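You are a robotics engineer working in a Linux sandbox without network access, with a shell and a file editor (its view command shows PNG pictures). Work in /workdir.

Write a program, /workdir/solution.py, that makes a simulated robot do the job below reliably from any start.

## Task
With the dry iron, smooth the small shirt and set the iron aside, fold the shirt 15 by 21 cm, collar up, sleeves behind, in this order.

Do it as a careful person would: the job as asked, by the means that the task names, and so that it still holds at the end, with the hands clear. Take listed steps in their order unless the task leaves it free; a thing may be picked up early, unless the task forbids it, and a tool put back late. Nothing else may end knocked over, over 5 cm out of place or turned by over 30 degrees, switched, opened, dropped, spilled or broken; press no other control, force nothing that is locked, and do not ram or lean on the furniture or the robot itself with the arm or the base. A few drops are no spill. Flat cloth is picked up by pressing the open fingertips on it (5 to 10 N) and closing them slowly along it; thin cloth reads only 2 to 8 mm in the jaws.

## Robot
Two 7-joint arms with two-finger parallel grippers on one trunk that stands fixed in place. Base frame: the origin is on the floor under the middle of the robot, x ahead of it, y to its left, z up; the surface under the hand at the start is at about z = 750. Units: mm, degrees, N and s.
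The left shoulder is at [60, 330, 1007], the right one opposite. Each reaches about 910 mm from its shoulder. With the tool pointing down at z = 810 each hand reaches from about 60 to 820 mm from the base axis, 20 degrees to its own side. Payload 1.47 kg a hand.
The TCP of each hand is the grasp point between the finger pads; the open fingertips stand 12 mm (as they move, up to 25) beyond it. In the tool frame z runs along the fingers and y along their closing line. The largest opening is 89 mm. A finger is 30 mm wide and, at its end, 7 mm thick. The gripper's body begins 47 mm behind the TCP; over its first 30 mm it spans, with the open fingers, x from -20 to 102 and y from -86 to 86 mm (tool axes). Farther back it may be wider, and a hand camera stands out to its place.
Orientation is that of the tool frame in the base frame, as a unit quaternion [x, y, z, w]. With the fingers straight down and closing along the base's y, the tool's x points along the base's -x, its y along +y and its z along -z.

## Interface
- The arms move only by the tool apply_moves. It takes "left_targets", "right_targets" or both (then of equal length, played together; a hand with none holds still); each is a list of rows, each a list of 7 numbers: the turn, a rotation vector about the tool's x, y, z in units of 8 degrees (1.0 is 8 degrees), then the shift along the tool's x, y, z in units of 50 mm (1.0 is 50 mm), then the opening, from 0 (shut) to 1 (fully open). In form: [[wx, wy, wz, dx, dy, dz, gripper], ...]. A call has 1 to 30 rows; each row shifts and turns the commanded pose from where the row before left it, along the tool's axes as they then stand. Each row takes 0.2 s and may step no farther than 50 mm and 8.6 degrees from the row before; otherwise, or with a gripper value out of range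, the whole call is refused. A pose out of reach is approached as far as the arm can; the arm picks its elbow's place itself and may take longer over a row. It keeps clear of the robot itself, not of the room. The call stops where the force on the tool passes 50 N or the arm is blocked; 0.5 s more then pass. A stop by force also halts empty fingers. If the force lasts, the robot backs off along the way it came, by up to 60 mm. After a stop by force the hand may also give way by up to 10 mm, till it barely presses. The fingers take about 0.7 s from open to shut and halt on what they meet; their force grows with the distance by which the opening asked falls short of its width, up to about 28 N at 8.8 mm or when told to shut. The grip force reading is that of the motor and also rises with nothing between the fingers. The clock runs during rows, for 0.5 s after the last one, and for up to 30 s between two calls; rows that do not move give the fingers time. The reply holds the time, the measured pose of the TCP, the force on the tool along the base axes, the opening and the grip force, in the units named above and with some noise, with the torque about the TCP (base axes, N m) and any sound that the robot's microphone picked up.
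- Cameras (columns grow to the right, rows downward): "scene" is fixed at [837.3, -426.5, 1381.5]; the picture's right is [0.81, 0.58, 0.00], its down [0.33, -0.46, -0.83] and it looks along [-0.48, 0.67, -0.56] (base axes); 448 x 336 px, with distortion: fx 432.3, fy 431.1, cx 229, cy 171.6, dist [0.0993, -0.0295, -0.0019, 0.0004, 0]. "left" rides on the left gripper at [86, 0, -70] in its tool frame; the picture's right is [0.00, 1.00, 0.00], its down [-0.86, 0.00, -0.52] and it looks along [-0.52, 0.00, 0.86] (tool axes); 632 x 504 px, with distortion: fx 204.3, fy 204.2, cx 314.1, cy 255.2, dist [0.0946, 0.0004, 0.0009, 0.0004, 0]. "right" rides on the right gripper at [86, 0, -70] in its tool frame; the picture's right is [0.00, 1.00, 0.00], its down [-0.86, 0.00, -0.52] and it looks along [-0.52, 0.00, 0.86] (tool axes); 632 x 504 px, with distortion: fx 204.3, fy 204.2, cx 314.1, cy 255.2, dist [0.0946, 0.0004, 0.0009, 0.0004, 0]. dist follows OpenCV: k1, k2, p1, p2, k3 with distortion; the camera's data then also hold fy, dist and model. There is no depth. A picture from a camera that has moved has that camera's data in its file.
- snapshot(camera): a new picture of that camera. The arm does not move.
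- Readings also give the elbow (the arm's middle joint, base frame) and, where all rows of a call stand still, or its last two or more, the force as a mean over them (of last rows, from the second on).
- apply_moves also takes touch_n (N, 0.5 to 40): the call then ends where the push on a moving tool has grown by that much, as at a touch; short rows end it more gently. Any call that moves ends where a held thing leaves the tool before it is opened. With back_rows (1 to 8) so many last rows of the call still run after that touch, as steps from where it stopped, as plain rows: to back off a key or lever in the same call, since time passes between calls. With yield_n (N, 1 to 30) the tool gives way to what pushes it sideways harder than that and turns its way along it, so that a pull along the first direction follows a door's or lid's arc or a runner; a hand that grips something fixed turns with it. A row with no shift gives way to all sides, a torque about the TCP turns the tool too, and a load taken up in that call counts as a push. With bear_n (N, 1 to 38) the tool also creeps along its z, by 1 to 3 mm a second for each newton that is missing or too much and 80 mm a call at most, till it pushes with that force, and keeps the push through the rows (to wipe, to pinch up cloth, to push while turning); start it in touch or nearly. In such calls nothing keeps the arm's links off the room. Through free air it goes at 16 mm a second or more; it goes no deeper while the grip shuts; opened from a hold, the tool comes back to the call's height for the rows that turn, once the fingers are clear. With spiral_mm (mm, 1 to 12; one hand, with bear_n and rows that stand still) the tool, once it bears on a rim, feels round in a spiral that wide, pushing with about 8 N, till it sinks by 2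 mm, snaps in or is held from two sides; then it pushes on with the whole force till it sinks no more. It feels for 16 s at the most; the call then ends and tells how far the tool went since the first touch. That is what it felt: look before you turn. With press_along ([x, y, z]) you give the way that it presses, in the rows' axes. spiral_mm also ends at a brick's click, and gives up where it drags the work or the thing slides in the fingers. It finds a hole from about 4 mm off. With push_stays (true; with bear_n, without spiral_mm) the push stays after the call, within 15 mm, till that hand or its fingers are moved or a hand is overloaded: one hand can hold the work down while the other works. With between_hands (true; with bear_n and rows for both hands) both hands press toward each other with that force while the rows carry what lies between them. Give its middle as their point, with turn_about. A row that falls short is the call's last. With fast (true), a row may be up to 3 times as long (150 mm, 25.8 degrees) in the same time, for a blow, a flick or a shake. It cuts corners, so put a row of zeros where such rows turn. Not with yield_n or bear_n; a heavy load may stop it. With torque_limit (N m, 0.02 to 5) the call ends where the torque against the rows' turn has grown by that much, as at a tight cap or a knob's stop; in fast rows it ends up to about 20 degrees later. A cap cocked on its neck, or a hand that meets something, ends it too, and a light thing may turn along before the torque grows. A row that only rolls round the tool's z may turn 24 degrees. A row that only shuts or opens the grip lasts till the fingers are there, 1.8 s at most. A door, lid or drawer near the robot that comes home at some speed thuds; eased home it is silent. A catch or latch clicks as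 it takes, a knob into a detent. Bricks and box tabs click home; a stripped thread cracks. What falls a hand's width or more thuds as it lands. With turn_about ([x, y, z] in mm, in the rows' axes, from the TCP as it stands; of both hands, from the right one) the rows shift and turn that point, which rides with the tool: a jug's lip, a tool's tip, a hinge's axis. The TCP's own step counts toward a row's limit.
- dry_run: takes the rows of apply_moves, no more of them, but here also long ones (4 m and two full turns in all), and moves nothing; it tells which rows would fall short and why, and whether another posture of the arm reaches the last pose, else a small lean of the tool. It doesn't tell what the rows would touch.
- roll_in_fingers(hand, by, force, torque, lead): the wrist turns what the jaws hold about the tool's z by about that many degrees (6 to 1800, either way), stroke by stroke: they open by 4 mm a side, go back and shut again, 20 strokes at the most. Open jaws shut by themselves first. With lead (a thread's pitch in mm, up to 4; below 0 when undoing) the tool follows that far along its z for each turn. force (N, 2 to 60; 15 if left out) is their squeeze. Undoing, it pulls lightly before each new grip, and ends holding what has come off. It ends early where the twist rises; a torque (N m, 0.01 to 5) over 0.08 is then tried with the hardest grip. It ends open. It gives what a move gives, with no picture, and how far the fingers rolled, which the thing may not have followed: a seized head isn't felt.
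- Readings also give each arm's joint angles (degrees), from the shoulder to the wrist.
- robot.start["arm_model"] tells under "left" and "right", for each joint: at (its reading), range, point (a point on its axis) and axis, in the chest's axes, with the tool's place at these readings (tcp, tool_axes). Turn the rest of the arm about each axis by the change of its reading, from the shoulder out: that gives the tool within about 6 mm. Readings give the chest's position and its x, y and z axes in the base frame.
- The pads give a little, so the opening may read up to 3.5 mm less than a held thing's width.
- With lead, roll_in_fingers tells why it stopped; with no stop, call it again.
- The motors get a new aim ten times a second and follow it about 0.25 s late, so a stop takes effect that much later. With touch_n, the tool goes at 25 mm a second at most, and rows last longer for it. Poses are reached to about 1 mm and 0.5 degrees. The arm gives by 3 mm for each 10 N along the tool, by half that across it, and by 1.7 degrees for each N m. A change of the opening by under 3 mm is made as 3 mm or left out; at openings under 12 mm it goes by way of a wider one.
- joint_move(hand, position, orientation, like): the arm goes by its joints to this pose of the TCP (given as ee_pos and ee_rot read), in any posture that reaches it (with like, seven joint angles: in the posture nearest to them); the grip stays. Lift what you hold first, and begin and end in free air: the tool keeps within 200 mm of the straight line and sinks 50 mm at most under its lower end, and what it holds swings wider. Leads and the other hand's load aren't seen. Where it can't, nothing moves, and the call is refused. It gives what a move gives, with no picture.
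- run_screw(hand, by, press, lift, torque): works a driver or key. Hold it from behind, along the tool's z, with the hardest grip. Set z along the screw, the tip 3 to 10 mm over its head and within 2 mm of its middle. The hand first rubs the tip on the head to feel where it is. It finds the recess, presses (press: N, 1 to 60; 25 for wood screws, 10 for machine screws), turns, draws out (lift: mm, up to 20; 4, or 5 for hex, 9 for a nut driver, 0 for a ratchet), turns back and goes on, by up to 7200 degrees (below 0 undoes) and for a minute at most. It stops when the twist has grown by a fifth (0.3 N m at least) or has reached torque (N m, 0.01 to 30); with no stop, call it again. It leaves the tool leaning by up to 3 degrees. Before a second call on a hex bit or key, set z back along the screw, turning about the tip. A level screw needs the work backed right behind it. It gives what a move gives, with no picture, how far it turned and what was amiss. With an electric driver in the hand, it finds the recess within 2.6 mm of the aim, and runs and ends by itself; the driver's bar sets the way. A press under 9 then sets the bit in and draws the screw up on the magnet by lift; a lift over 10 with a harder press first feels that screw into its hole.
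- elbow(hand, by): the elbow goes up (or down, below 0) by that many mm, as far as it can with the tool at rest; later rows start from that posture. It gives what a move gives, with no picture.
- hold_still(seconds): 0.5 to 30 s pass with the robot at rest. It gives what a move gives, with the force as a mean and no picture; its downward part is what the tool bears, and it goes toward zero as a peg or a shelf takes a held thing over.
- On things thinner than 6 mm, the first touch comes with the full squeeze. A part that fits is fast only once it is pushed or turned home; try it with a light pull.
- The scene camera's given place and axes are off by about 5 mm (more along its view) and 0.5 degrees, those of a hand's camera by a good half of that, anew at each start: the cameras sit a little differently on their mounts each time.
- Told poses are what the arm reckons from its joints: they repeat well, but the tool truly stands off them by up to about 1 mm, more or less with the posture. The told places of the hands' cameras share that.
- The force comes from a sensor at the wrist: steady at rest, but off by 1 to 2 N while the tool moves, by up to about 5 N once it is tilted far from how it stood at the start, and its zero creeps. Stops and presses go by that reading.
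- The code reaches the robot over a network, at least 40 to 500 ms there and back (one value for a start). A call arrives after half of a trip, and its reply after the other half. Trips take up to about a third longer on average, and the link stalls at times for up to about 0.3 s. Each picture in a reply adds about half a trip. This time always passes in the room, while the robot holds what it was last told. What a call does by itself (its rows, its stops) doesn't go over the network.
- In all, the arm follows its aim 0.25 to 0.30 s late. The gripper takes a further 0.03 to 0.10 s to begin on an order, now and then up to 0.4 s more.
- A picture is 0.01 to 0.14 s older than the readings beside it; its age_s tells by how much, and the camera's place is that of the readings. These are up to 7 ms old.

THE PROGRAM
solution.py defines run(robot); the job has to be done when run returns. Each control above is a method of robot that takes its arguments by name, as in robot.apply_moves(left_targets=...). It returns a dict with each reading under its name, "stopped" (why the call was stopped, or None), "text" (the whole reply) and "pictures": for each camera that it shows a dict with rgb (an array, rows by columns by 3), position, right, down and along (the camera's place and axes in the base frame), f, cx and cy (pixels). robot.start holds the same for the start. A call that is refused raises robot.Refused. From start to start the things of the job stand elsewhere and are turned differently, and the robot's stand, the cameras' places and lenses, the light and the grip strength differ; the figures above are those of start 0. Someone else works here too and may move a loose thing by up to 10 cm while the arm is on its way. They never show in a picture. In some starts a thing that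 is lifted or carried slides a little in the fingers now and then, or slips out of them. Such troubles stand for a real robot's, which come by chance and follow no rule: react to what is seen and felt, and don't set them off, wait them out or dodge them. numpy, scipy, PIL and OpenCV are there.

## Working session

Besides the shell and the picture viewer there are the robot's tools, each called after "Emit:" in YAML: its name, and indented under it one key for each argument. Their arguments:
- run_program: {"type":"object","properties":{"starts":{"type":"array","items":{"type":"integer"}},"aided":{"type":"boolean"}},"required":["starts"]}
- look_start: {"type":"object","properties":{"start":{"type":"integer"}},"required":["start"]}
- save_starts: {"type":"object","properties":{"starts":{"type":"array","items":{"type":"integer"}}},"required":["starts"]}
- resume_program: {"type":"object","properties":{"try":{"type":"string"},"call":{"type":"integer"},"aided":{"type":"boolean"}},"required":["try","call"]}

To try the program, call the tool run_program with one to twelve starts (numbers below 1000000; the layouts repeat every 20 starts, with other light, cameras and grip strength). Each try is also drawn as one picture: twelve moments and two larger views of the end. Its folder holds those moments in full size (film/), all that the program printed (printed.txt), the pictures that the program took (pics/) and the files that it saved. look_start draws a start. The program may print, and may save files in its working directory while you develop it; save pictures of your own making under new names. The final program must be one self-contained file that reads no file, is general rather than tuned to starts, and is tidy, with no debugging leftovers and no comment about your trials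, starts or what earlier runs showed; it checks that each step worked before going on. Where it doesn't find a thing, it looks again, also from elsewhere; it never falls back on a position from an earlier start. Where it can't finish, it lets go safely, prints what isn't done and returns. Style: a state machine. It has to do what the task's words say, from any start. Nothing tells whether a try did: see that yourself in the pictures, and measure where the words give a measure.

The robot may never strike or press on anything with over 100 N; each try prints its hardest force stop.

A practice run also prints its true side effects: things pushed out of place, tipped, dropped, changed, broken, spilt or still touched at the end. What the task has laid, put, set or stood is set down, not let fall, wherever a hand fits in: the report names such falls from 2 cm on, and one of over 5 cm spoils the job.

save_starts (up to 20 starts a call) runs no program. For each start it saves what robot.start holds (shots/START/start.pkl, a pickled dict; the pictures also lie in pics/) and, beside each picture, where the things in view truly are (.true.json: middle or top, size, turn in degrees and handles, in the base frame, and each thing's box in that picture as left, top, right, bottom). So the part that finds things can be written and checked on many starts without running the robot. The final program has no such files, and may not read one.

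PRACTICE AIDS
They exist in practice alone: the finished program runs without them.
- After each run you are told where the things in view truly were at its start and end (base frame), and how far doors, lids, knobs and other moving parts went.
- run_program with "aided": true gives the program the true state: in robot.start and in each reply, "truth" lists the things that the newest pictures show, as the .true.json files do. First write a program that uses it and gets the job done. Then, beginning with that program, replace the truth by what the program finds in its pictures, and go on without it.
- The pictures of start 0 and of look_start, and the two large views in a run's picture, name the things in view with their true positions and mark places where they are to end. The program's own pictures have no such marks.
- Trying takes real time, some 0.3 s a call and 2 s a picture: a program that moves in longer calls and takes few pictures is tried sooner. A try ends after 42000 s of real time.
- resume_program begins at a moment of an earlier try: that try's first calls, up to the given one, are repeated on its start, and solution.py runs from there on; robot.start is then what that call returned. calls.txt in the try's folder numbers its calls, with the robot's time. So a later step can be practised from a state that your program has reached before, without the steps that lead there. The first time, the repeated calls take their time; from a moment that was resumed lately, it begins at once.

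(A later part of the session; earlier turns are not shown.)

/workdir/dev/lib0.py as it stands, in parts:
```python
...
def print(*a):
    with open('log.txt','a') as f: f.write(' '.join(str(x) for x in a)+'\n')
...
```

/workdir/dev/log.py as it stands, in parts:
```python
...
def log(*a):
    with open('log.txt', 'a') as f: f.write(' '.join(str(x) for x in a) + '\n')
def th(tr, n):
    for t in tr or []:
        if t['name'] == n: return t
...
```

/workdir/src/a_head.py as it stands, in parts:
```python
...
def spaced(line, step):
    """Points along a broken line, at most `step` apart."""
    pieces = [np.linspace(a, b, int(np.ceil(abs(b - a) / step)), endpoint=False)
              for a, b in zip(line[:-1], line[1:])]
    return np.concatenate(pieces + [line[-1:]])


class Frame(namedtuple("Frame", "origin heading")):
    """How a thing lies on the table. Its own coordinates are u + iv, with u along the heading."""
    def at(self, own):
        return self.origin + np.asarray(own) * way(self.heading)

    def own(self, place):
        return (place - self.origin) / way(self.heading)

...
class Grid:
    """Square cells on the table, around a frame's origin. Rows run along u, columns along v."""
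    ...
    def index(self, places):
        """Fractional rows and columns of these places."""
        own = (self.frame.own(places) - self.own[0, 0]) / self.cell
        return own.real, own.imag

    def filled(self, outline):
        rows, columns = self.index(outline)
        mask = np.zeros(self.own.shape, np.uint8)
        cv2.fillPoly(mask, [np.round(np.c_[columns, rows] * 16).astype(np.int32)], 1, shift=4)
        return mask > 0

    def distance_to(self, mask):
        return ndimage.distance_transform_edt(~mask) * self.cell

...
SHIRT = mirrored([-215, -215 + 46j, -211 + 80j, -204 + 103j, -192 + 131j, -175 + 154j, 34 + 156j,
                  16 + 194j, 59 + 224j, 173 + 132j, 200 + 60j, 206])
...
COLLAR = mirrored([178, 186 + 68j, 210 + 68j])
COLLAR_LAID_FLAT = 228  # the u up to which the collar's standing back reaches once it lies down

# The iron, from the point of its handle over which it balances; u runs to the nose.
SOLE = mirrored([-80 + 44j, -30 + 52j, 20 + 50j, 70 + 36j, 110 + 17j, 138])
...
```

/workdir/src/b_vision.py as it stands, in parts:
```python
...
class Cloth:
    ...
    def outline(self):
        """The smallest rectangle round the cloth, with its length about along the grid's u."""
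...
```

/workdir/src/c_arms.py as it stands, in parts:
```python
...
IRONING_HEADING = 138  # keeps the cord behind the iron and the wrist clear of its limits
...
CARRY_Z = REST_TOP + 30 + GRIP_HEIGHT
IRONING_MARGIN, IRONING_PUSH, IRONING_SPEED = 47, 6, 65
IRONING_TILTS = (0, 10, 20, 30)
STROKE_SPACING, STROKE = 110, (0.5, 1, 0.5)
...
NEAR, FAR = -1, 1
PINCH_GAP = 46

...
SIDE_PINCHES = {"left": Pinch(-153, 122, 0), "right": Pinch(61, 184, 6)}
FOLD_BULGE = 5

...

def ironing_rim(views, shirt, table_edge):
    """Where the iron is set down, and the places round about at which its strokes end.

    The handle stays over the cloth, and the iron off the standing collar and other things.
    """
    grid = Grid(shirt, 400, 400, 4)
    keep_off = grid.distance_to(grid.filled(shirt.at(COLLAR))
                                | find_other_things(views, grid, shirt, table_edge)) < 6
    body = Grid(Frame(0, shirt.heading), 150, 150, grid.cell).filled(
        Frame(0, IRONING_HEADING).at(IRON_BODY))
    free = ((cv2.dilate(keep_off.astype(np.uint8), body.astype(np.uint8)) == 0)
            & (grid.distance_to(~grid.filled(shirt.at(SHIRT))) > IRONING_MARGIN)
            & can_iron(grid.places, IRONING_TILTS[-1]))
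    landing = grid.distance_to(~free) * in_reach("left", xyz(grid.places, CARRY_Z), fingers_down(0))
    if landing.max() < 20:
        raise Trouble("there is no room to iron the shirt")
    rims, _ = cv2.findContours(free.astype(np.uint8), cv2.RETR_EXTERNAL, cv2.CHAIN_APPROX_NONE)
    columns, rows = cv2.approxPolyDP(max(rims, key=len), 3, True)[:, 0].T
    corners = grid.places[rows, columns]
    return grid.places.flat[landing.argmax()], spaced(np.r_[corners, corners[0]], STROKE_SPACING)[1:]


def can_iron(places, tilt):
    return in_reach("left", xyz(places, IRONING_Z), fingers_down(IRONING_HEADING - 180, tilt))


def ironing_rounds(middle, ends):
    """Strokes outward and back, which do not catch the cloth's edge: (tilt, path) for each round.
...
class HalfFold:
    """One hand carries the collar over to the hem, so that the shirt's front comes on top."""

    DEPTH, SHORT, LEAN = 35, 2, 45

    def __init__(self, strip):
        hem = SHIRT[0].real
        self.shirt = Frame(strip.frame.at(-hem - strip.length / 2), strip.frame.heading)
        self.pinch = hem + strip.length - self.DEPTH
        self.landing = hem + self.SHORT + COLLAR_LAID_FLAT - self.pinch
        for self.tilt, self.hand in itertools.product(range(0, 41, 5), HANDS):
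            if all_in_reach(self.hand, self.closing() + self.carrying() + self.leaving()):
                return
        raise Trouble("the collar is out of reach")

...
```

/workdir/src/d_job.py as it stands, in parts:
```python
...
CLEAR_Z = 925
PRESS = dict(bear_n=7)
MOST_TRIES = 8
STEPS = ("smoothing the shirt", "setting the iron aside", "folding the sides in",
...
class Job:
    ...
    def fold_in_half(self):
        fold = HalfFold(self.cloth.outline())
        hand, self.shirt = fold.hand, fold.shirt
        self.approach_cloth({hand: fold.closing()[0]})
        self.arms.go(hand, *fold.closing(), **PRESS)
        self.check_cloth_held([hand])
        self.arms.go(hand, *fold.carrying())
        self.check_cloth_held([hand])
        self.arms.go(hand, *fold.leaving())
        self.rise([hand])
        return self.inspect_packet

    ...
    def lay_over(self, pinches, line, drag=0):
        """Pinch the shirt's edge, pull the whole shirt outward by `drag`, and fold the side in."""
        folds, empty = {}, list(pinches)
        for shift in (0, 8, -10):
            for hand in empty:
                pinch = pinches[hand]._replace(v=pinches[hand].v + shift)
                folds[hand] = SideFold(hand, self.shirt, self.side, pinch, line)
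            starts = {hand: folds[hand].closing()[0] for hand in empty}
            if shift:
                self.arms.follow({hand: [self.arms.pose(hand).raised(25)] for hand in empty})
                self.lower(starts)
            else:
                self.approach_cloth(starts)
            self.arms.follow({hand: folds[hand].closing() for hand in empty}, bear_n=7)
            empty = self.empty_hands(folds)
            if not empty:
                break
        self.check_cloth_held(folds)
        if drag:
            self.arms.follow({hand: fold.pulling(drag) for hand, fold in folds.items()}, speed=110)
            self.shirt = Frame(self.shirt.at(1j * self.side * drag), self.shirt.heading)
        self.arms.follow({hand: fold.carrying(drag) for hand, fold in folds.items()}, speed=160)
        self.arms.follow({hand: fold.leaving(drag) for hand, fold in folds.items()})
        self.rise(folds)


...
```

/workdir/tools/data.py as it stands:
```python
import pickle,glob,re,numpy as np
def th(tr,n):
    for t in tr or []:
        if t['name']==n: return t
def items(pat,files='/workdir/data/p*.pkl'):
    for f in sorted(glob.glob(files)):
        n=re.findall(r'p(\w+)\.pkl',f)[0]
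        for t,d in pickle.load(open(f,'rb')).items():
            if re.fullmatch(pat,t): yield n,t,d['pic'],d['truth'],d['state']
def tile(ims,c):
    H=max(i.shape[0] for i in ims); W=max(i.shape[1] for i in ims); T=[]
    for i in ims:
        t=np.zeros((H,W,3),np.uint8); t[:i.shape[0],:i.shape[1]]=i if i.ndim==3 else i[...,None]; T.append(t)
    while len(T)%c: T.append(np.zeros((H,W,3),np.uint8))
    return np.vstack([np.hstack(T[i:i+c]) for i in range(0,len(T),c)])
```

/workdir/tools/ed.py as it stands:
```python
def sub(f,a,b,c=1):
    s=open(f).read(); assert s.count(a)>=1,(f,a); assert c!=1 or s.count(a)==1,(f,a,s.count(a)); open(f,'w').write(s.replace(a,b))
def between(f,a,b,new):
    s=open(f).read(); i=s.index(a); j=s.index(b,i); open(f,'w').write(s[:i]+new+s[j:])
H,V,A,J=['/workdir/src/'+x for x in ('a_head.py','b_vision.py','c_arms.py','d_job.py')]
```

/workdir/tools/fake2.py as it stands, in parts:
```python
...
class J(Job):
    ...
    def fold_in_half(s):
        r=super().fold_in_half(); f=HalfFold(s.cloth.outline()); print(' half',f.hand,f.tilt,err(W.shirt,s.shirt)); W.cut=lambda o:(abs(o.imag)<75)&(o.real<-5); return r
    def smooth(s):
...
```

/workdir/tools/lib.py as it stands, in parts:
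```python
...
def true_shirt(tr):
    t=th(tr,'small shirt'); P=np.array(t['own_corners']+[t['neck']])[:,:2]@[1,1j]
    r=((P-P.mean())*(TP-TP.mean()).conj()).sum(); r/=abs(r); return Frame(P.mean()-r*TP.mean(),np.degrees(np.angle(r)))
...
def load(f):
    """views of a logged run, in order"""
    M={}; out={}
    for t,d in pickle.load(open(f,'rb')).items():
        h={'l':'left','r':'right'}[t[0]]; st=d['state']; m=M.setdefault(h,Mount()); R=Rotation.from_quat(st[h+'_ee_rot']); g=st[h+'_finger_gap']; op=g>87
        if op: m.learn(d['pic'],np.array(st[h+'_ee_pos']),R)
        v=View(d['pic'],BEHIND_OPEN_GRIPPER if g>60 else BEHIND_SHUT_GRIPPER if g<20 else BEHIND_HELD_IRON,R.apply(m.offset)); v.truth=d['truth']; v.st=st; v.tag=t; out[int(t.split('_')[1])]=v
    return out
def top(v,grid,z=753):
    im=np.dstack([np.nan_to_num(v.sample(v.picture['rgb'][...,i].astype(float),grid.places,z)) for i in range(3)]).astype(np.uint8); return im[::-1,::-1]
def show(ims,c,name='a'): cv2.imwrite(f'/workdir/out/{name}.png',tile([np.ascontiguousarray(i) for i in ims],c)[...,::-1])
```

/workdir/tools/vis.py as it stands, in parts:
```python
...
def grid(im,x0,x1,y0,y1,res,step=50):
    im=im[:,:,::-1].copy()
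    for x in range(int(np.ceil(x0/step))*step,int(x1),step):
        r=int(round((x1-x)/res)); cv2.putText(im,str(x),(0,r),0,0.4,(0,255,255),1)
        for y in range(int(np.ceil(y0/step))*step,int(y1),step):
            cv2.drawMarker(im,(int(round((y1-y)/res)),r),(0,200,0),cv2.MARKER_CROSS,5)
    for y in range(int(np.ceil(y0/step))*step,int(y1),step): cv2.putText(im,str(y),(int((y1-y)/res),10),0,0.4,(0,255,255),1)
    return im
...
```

View /workdir/out/a.png

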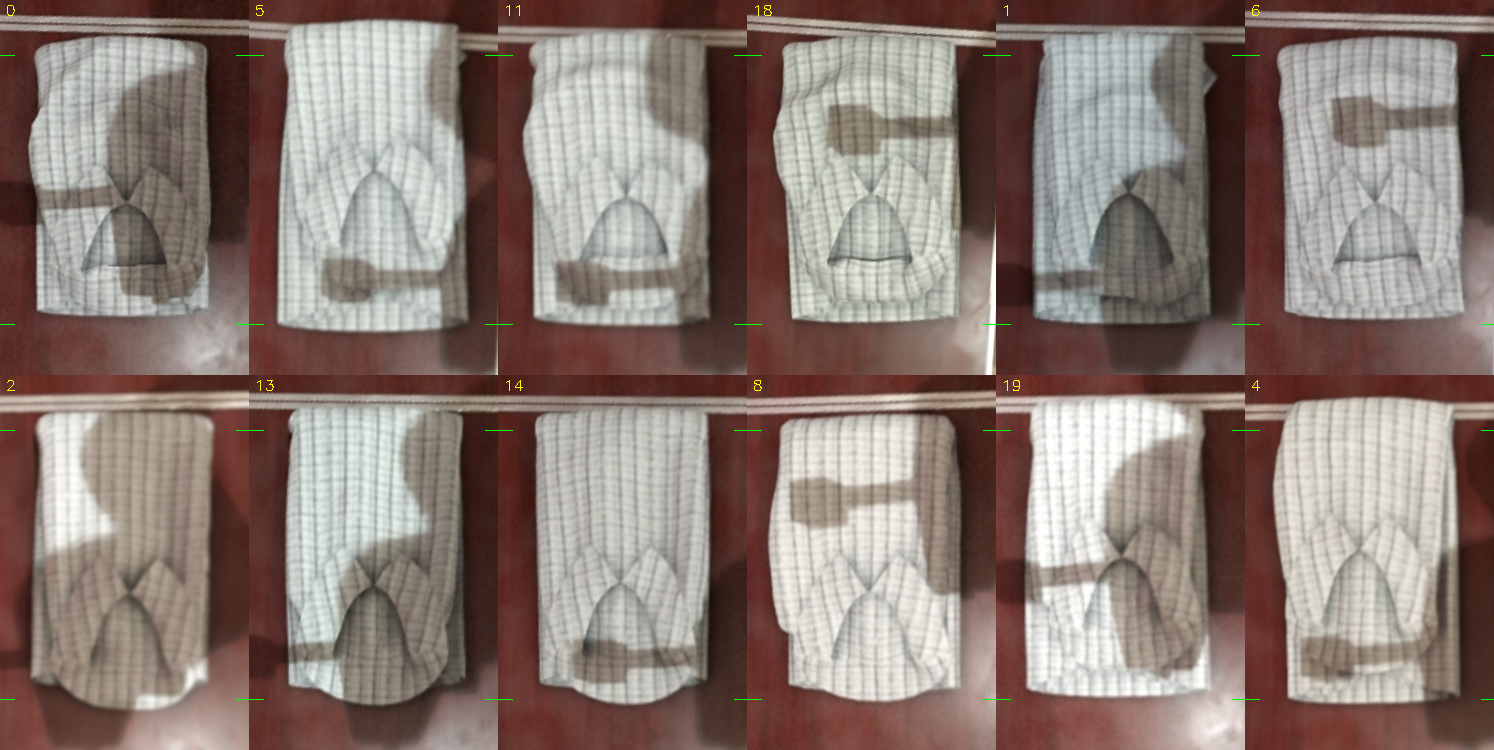

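```bash
cd /workdir; cat > /tmp/a.py <<'E'
exec(open('/workdir/tools/lib.py').read())
ims=[]
for r in (17,16):
  for n in (6,19):
    V=load(f'data/r{r}_{n}.pkl'); ks=[k for k,v in V.items() if 'fold_side' in v.tag and v.tag[0]=='l']
    v=V[ks[0]]; T=true_shirt(v.truth); im=top(v,Grid(Frame(T.at(-70-50j),T.heading),140,115,0.4)); g=im.astype(np.float32).mean(-1); g=g/(cv2.GaussianBlur(g,(0,0),25)+1); ims.append(np.dstack([np.clip(128+(g-1)*500,0,255).astype(np.uint8)]*3))
show([ims[0],ims[2],ims[1],ims[3]],2)
E
python3 /tmp/a.py
```

```text
(no output)
```

View /workdir/out/a.png

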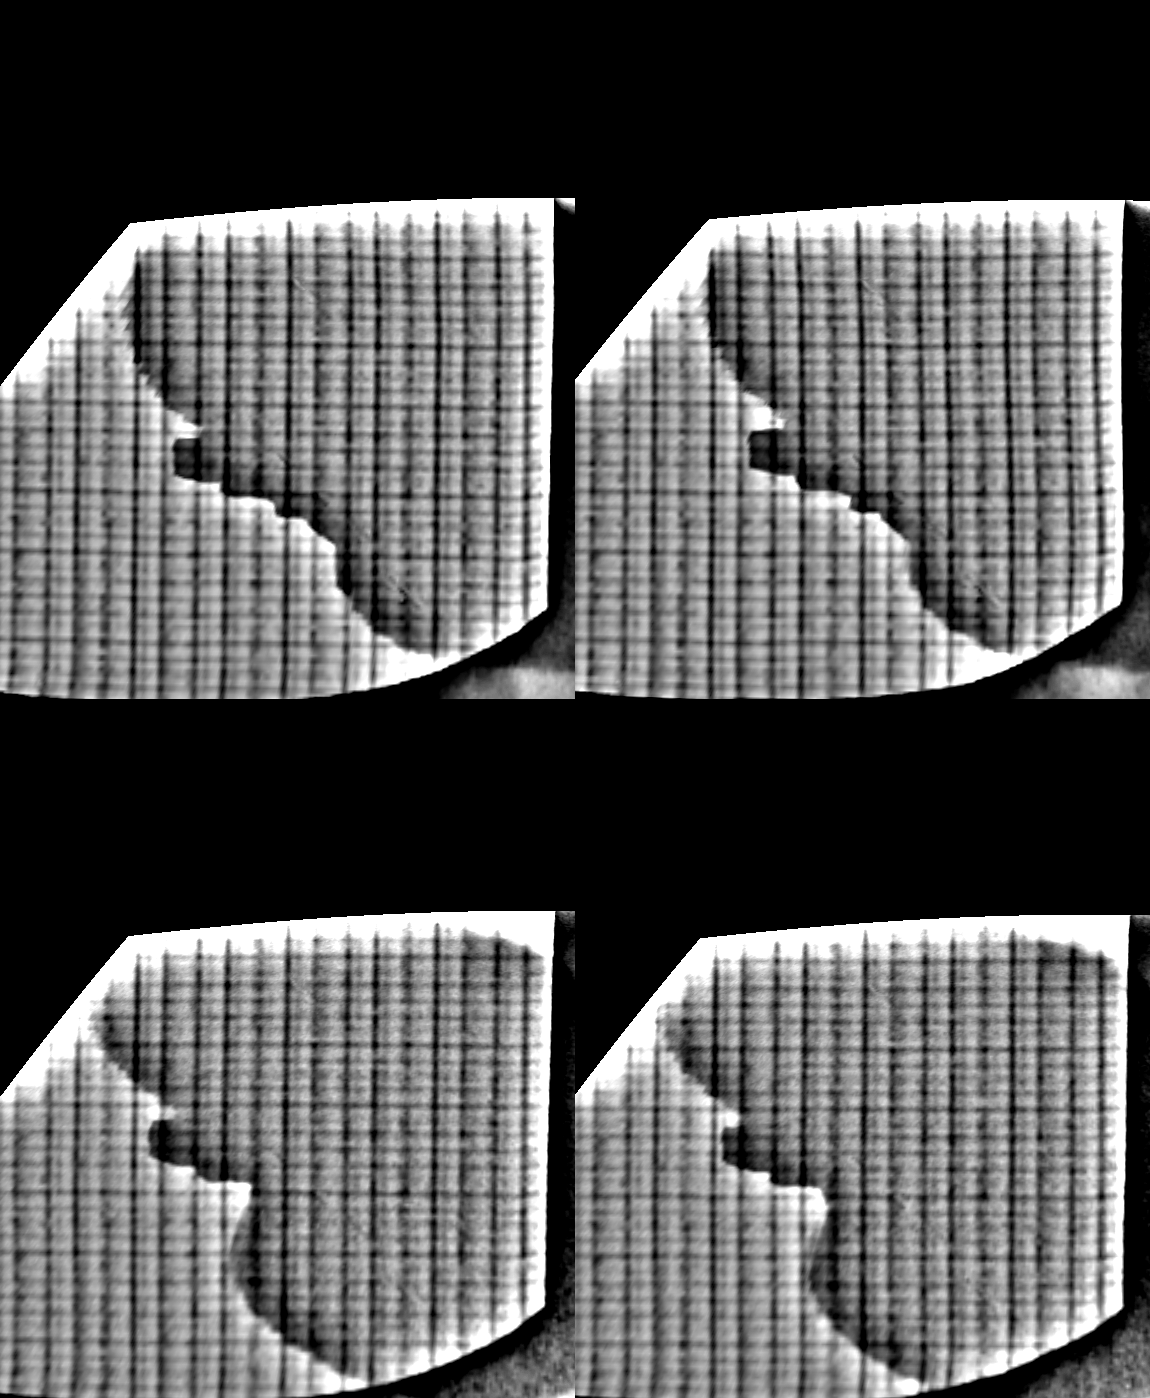

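```bash
cd /workdir; cat > /tmp/a.py <<'E'
exec(open('/workdir/tools/lib.py').read())
def clean(im):
    g=np.log(im.astype(np.float32).mean(-1)+5); g=g-ndimage.median_filter(g,(31,1)); g=g-ndimage.median_filter(g,(1,31)); return cv2.GaussianBlur(g,(0,0),1)
ims=[]
for r in (17,16):
    V=load(f'data/r{r}_6.pkl')
    for h in 'lr':
        v=V[[k for k,v in V.items() if 'fold_side' in v.tag and v.tag[0]==h][0]]; T=true_shirt(v.truth)
        c=-150-60j if h=='l' else 70-90j
        ims.append(np.dstack([np.clip(128+clean(top(v,Grid(Frame(T.at(c),T.heading),100,100,0.4)))*2000,0,255).astype(np.uint8)]*3))
V=load('data/r15_233.pkl'); v=V[[k for k,v in V.items() if 'align' in v.tag][3]]; t=th(v.truth,'handkerchief'); im=top(v,Grid(Frame(complex(*t['centre'][:2]),0),125,125,0.5)); g=np.log(im.astype(np.float32).mean(-1)+5); g-=cv2.GaussianBlur(g,(0,0),12); hk=np.dstack([np.clip(128+g*4000,0,255).astype(np.uint8)]*3)
v=V[[k for k,v in V.items() if 'align' in v.tag][2]]; T=true_shirt(v.truth); sh=np.dstack([np.clip(128+clean(top(v,Grid(T,225,225,0.9)))*2500,0,255).astype(np.uint8)]*3)
show([ims[0],ims[1],hk,ims[2],ims[3],sh],3)
E
python3 /tmp/a.py
```

```text
(no output)
```

View /workdir/out/a.png

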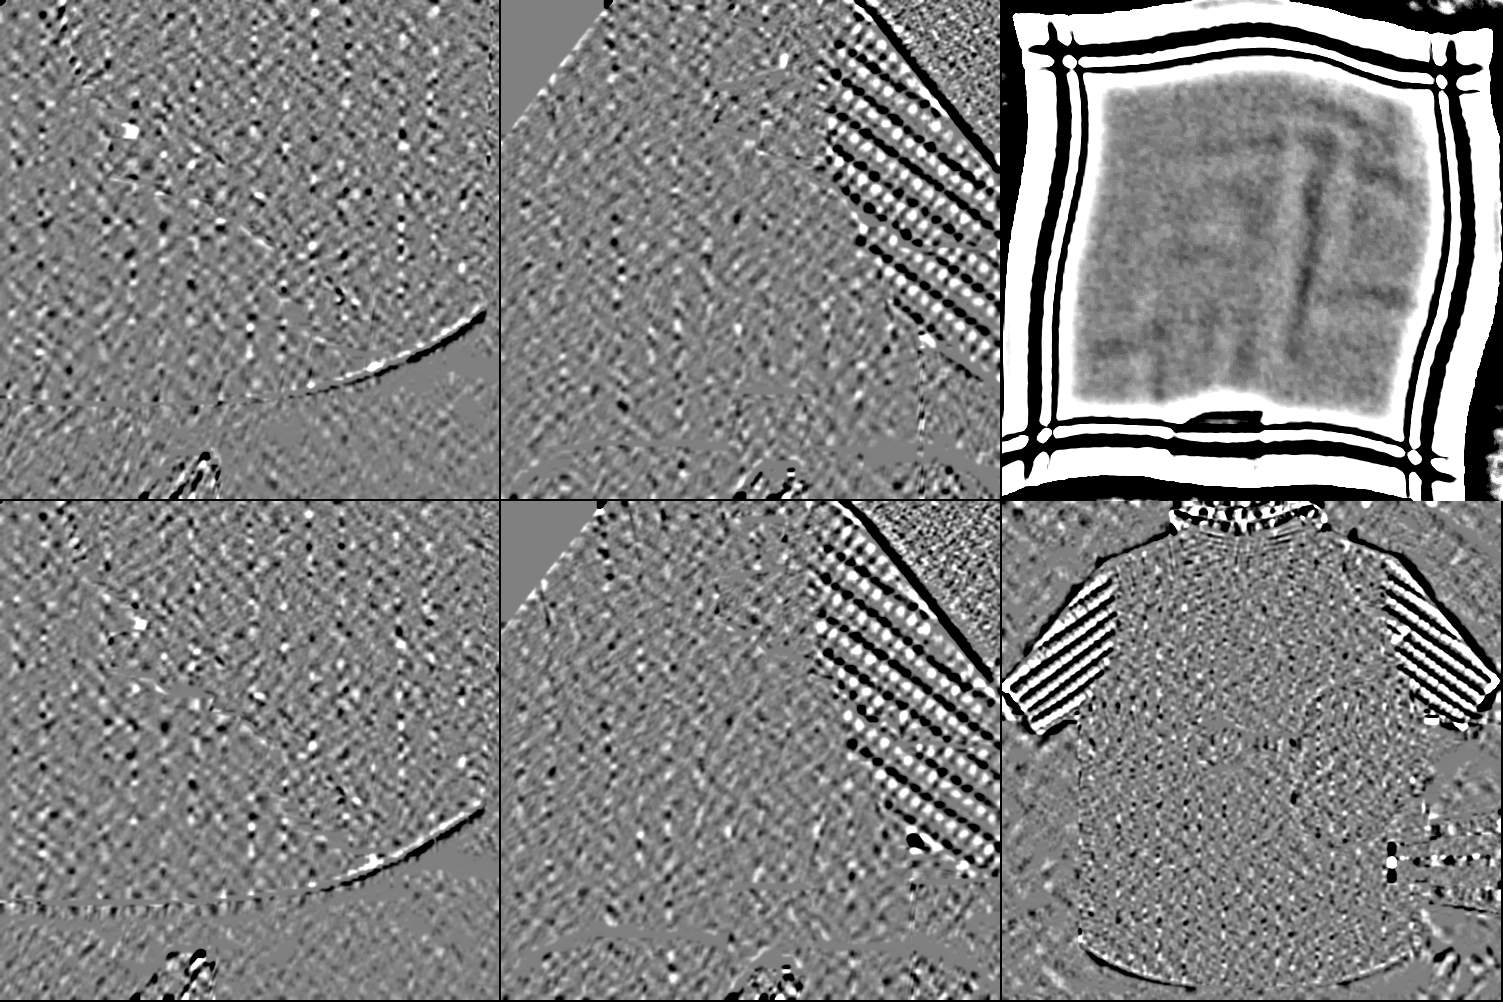

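```bash
cd /workdir; python3 - <<'E'
exec(open('tools/ed.py').read())
sub(A,'''    DEPTH, SHORT, LEAN = 35, 2, 45

    def __init__(self, strip):''','''    LEAN = 45

    def __init__(self, strip, depth):
        """The strip is pinched `depth` from its end, just inside the collar's standing back."""''')
sub(A,'''        self.pinch = hem + strip.length - self.DEPTH
        self.landing = hem + self.SHORT + COLLAR_LAID_FLAT - self.pinch
''','''        self.pinch, self.landing = hem + strip.length - depth, hem + depth + 3
''')
sub(H,'''COLLAR_LAID_FLAT = 228  # the u up to which the collar's standing back reaches once it lies down
''','')
sub(J,'HalfFold(self.cloth.outline())','HalfFold(self.cloth.outline(), COLLAR_DEPTHS[self.tries["fold_in_half"] % 3])')
sub(J,'PRESS = dict(bear_n=7)\n','')
sub(J,'**PRESS','bear_n=PINCH_PUSH')
sub(J,'for hand in empty}, bear_n=7)','for hand in empty}, bear_n=PINCH_PUSH)')
sub(A,'PINCH_GAP = 46','PINCH_GAP, PINCH_PUSH = 46, 7')
sub(A,'FOLD_BULGE = 5','FOLD_BULGE = 2.5\nCOLLAR_DEPTHS = (30, 38, 46)')
sub(A,'''IRONING_MARGIN, IRONING_PUSH, IRONING_SPEED = 47, 6, 65
''','''IRONING_PUSH, IRONING_SPEED = 6, 65
BODY_MARGIN, SLEEVE_MARGIN = 36, 47  # nearer to an edge, the iron would drag the cloth along
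''')
sub(A,'''            & (grid.distance_to(~grid.filled(shirt.at(SHIRT))) > IRONING_MARGIN)
''','''            & (grid.distance_to(~grid.filled(shirt.at(SHIRT)))
               > np.where(grid.own.real < 0, BODY_MARGIN, SLEEVE_MARGIN))
''')
sub('tools/fake2.py','HalfFold(s.cloth.outline())','HalfFold(s.cloth.outline(),38)')
E
cat > /tmp/a.py <<'E'
exec(open('/workdir/tools/lib.py').read())
src=open('/workdir/src/c_arms.py').read()
find_other_things=lambda v,g,s,e: np.zeros(g.own.shape,bool)
def cover(c):
    S=Frame(c,-90); m0,e=ironing_rim(None,S,0); P=np.concatenate([spaced(np.array([m0]+p),13) for t,p in ironing_rounds(m0,e)])
    g=Grid(S,260,260,4); m=g.filled(S.at(SHIRT)); dw=sum(g.filled(Frame(p,IRONING_HEADING).at(SOLE))*0.2 for p in P)
    return f'{(dw[m]>0).mean():.3f}/{(dw[m]>.5).mean():.3f} {len(P)*.2:.0f}s'
f=src[src.index('def ironing_rim'):src.index('def can_iron')]
for eps,sp,keep,tl in ((3,110,6,30),(2,110,6,30),(2,85,6,30),(3,85,6,30),(3,70,6,30),(3,85,1,30),(3,85,6,38)):
    exec(f.replace('key=len), 3,',f'key=len), {eps},').replace('< 6',f'< {keep}')); STROKE_SPACING=sp; IRONING_TILTS=(0,10,20,tl)
    print(eps,sp,keep,tl,[cover(c) for c in (550+0j,548-148j,600-98j,650-98j,650-75j,654+52j)])
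E
python3 /tmp/a.py
```

```text
3 110 6 30 ['0.931/0.908 53s', '0.931/0.905 54s', '0.928/0.897 51s', '0.888/0.849 48s', '0.914/0.873 50s', '0.930/0.906 52s']
2 110 6 30 ['0.931/0.908 53s', '0.929/0.903 54s', '0.931/0.898 54s', '0.889/0.849 51s', '0.910/0.869 54s', '0.930/0.906 52s']
2 85 6 30 ['0.943/0.916 63s', '0.936/0.909 61s', '0.938/0.903 59s', '0.897/0.856 56s', '0.917/0.873 58s', '0.942/0.915 62s']
3 85 6 30 ['0.943/0.916 63s', '0.939/0.911 61s', '0.941/0.906 59s', '0.897/0.856 53s', '0.914/0.873 53s', '0.942/0.915 62s']
3 70 6 30 ['0.943/0.916 63s', '0.939/0.911 61s', '0.944/0.909 62s', '0.900/0.860 59s', '0.918/0.877 58s', '0.942/0.915 62s']
3 85 1 30 ['0.947/0.923 61s', '0.941/0.913 59s', '0.943/0.908 56s', '0.905/0.864 53s', '0.922/0.881 53s', '0.946/0.922 60s']
3 85 6 38 ['0.943/0.916 63s', '0.943/0.915 61s', '0.941/0.913 62s', '0.923/0.883 55s', '0.940/0.901 58s', '0.943/0.916 62s']
```

```bash
cd /workdir; n=$(grep -n TROUBLE data/r16_8.txt | head -1 | cut -d: -f1); sed -n "$((n-7)),$((n+16))p" data/r16_8.txt | sed -E 's/ S-?[0-9]+,.* top[0-9]+//' | cut -c1-190; for f in data/r16_*.txt; do awk '/== smooth/,/== locate_rest/' $f | grep -o 'q\[[-0-9,]*\]' | tr -d 'q[]' | awk -F, -v f=$f 'BEGIN{a=999;b=0;c=0}{if($2<a)a=$2; if($3>b)b=$3; if($4>c)c=$4}END{printf "%s minJ2 %d maxJ3 %d maxJ4 %d; ", substr(f,10), a,b,c}'; done; echo; grep -h -e TEXT -e REFUSED data/r16_*.txt data/r17_*.txt | sed -E 's/.*(TEXT|REFUSED)//; s/ S-?[0-9]+,.*//' | cut -c1-110 | sort | uniq -c | sort -rn | head; awk 'length>100{print FILENAME": "FNR}' src/*.py
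```

```text
  99 t233.4 snap l_99_take_iron I[646, 402, 861] y0 t0
  100 t236.3 appl L[645,400,854] F[-0.1,-0.1,0.1] g63.6 I[646, 402, 861] y0 t0
  101 t237.9 appl L[646,401,854] F[0.2,0.1,2.3] g28.0 I[646, 401, 861] y0 t0
  102 t239.3 appl L[645,401,885] F[1.0,0.1,-9.3] g28.0 I[645, 402, 892] y0 t0
   -> shirt ((581+62j), (-92.5)) iron ((645+401j), (0)) I[645, 402, 892] y0 t0
== smooth real 5787
  103 t241.8 appl L[633,330,895] F[0.1,0.1,0.0] g0.0 q[-42,33,52,98,-30,62,-121] STOP stopped in row 6 (left hand): the held thing left the tool; the commanded pose is now the  I[644, 351, 8
   TROUBLE a move was stopped: stopped in row 6 (left hand): the held thing left the tool; the commanded pose is now the measured one
  104 t243.4 appl L[633,330,894] F[-0.2,0.0,0.1] g63.6 I[644, 351, 861] y25 t3
  105 t244.8 appl L[633,330,926] F[0.0,-0.3,0.1] g63.6 I[644, 351, 861] y25 t3
  106 t246.0 appl L[633,330,926] F[-0.1,-0.1,0.1] g63.6 I[644, 351, 861] y25 t3
  107 t247.5 appl R[320,-499,1000] F[0.2,-0.2,0.3] g30.0 I[644, 351, 861] y25 t3
  108 t248.7 appl R[320,-499,1000] F[0.2,-0.2,0.2] g30.0 I[644, 351, 861] y25 t3
== take_iron real 5856
  109 t249.7 appl L[632,331,922] F[0.0,-0.1,0.3] g88.3 I[644, 351, 861] y25 t3
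  110 t249.7 snap l_110_take_iron I[644, 351, 861] y25 t3
  111 t252.6 appl L[635,353,921] F[-0.1,-0.2,0.3] g88.3 I[644, 351, 861] y25 t3
  112 t252.6 snap l_112_take_iron I[644, 351, 861] y25 t3
  113 t255.6 appl L[638,354,856] F[-0.1,0.1,0.0] g63.6 I[644, 351, 861] y25 t3
  114 t257.1 appl L[639,352,857] F[2.3,-0.2,1.5] g28.0 I[645, 354, 861] y20 t3
  115 t258.6 appl L[639,352,885] F[0.1,-0.2,-9.1] g28.0 I[644, 354, 889] y20 t3
   -> shirt ((581+62j), (-92.5)) iron ((639+353j), (20)) I[644, 354, 889] y20 t3
== smooth real 5899
  116 t264.0 appl L[584,107,886] F[0.0,0.0,-8.9] g28.0 I[580, 111, 890] y138 t3
0.txt minJ2 26 maxJ3 78 maxJ4 126; 1.txt minJ2 20 maxJ3 77 maxJ4 126; 11.txt minJ2 37 maxJ3 72 maxJ4 107; 13.txt minJ2 23 maxJ3 83 maxJ4 131; 14.txt minJ2 38 maxJ3 74 maxJ4 106; 18.txt minJ2 42 maxJ3 96 maxJ4 111; 19.txt minJ2 26 maxJ3 78 maxJ4 127; 2.txt minJ2 23 maxJ3 74 maxJ4 122; 4.txt minJ2 24 maxJ3 70 maxJ4 124; 5.txt minJ2 58 maxJ3 106 maxJ4 92; 6.txt minJ2 41 maxJ3 96 maxJ4 112; 8.txt minJ2 24 maxJ3 75 maxJ4 126; 
src/c_arms.py: 152
src/c_arms.py: 253
src/d_job.py: 7
```

```bash
cd /workdir && ls && ls src tools dev data | head -120 && wc -l src/*
```

```text
__pycache__
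data
dev
out
pics
runs
shots
solution.py
src
start0
tools
data:
g11.pkl
g18.pkl
g2.pkl
g5.pkl
p200.pkl
p201.pkl
p202.pkl
p203.pkl
p205.pkl
p206.pkl
p208.pkl
p211.pkl
p214.pkl
p217.pkl
p218.pkl
p219.pkl
r13_0.pkl
r13_0.txt
r13_11.pkl
r13_11.txt
r13_13.pkl
r13_13.txt
r13_15.pkl
r13_15.txt
r13_17.pkl
r13_17.txt
r13_18.pkl
r13_18.txt
r13_2.pkl
r13_2.txt
r13_201.pkl
r13_201.txt
r13_3.pkl
r13_3.txt
r13_4.pkl
r13_4.txt
r13_5.pkl
r13_5.txt
r13_6.pkl
r13_6.txt
r14_0.pkl
r14_0.txt
r14_1.pkl
r14_1.txt
r14_11.pkl
r14_11.txt
r14_13.pkl
r14_13.txt
r14_15.pkl
r14_15.txt
r14_17.pkl
r14_17.txt
r14_19.pkl
r14_19.txt
r14_2.pkl
r14_2.txt
r14_3.pkl
r14_3.txt
r14_4.pkl
r14_4.txt
r14_5.pkl
r14_5.txt
r14_6.pkl
r14_6.txt
r15_220.pkl
r15_220.txt
r15_222.pkl
r15_222.txt
r15_225.pkl
r15_225.txt
r15_228.pkl
r15_228.txt
r15_231.pkl
r15_231.txt
r15_233.pkl
r15_233.txt
r15_238.pkl
r15_238.txt
r15_239.pkl
r15_239.txt
r16_0.pkl
r16_0.txt
r16_1.pkl
r16_1.txt
r16_11.pkl
r16_11.txt
r16_13.pkl
r16_13.txt
r16_14.pkl
r16_14.txt
r16_18.pkl
r16_18.txt
r16_19.pkl
r16_19.txt
r16_2.pkl
r16_2.txt
r16_4.pkl
r16_4.txt
r16_5.pkl
r16_5.txt
r16_6.pkl
r16_6.txt
r16_8.pkl
r16_8.txt
r17_0.pkl
r17_0.txt
r17_1.pkl
r17_1.txt
r17_11.pkl
r17_11.txt
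r17_13.pkl
r17_13.txt
r17_14.pkl
r17_14.txt
r17_18.pkl
r17_18.txt
r17_19.pkl
r17_19.txt
r17_2.pkl
  118 src/a_head.py
  277 src/b_vision.py
  342 src/c_arms.py
  391 src/d_job.py
 1128 total
```

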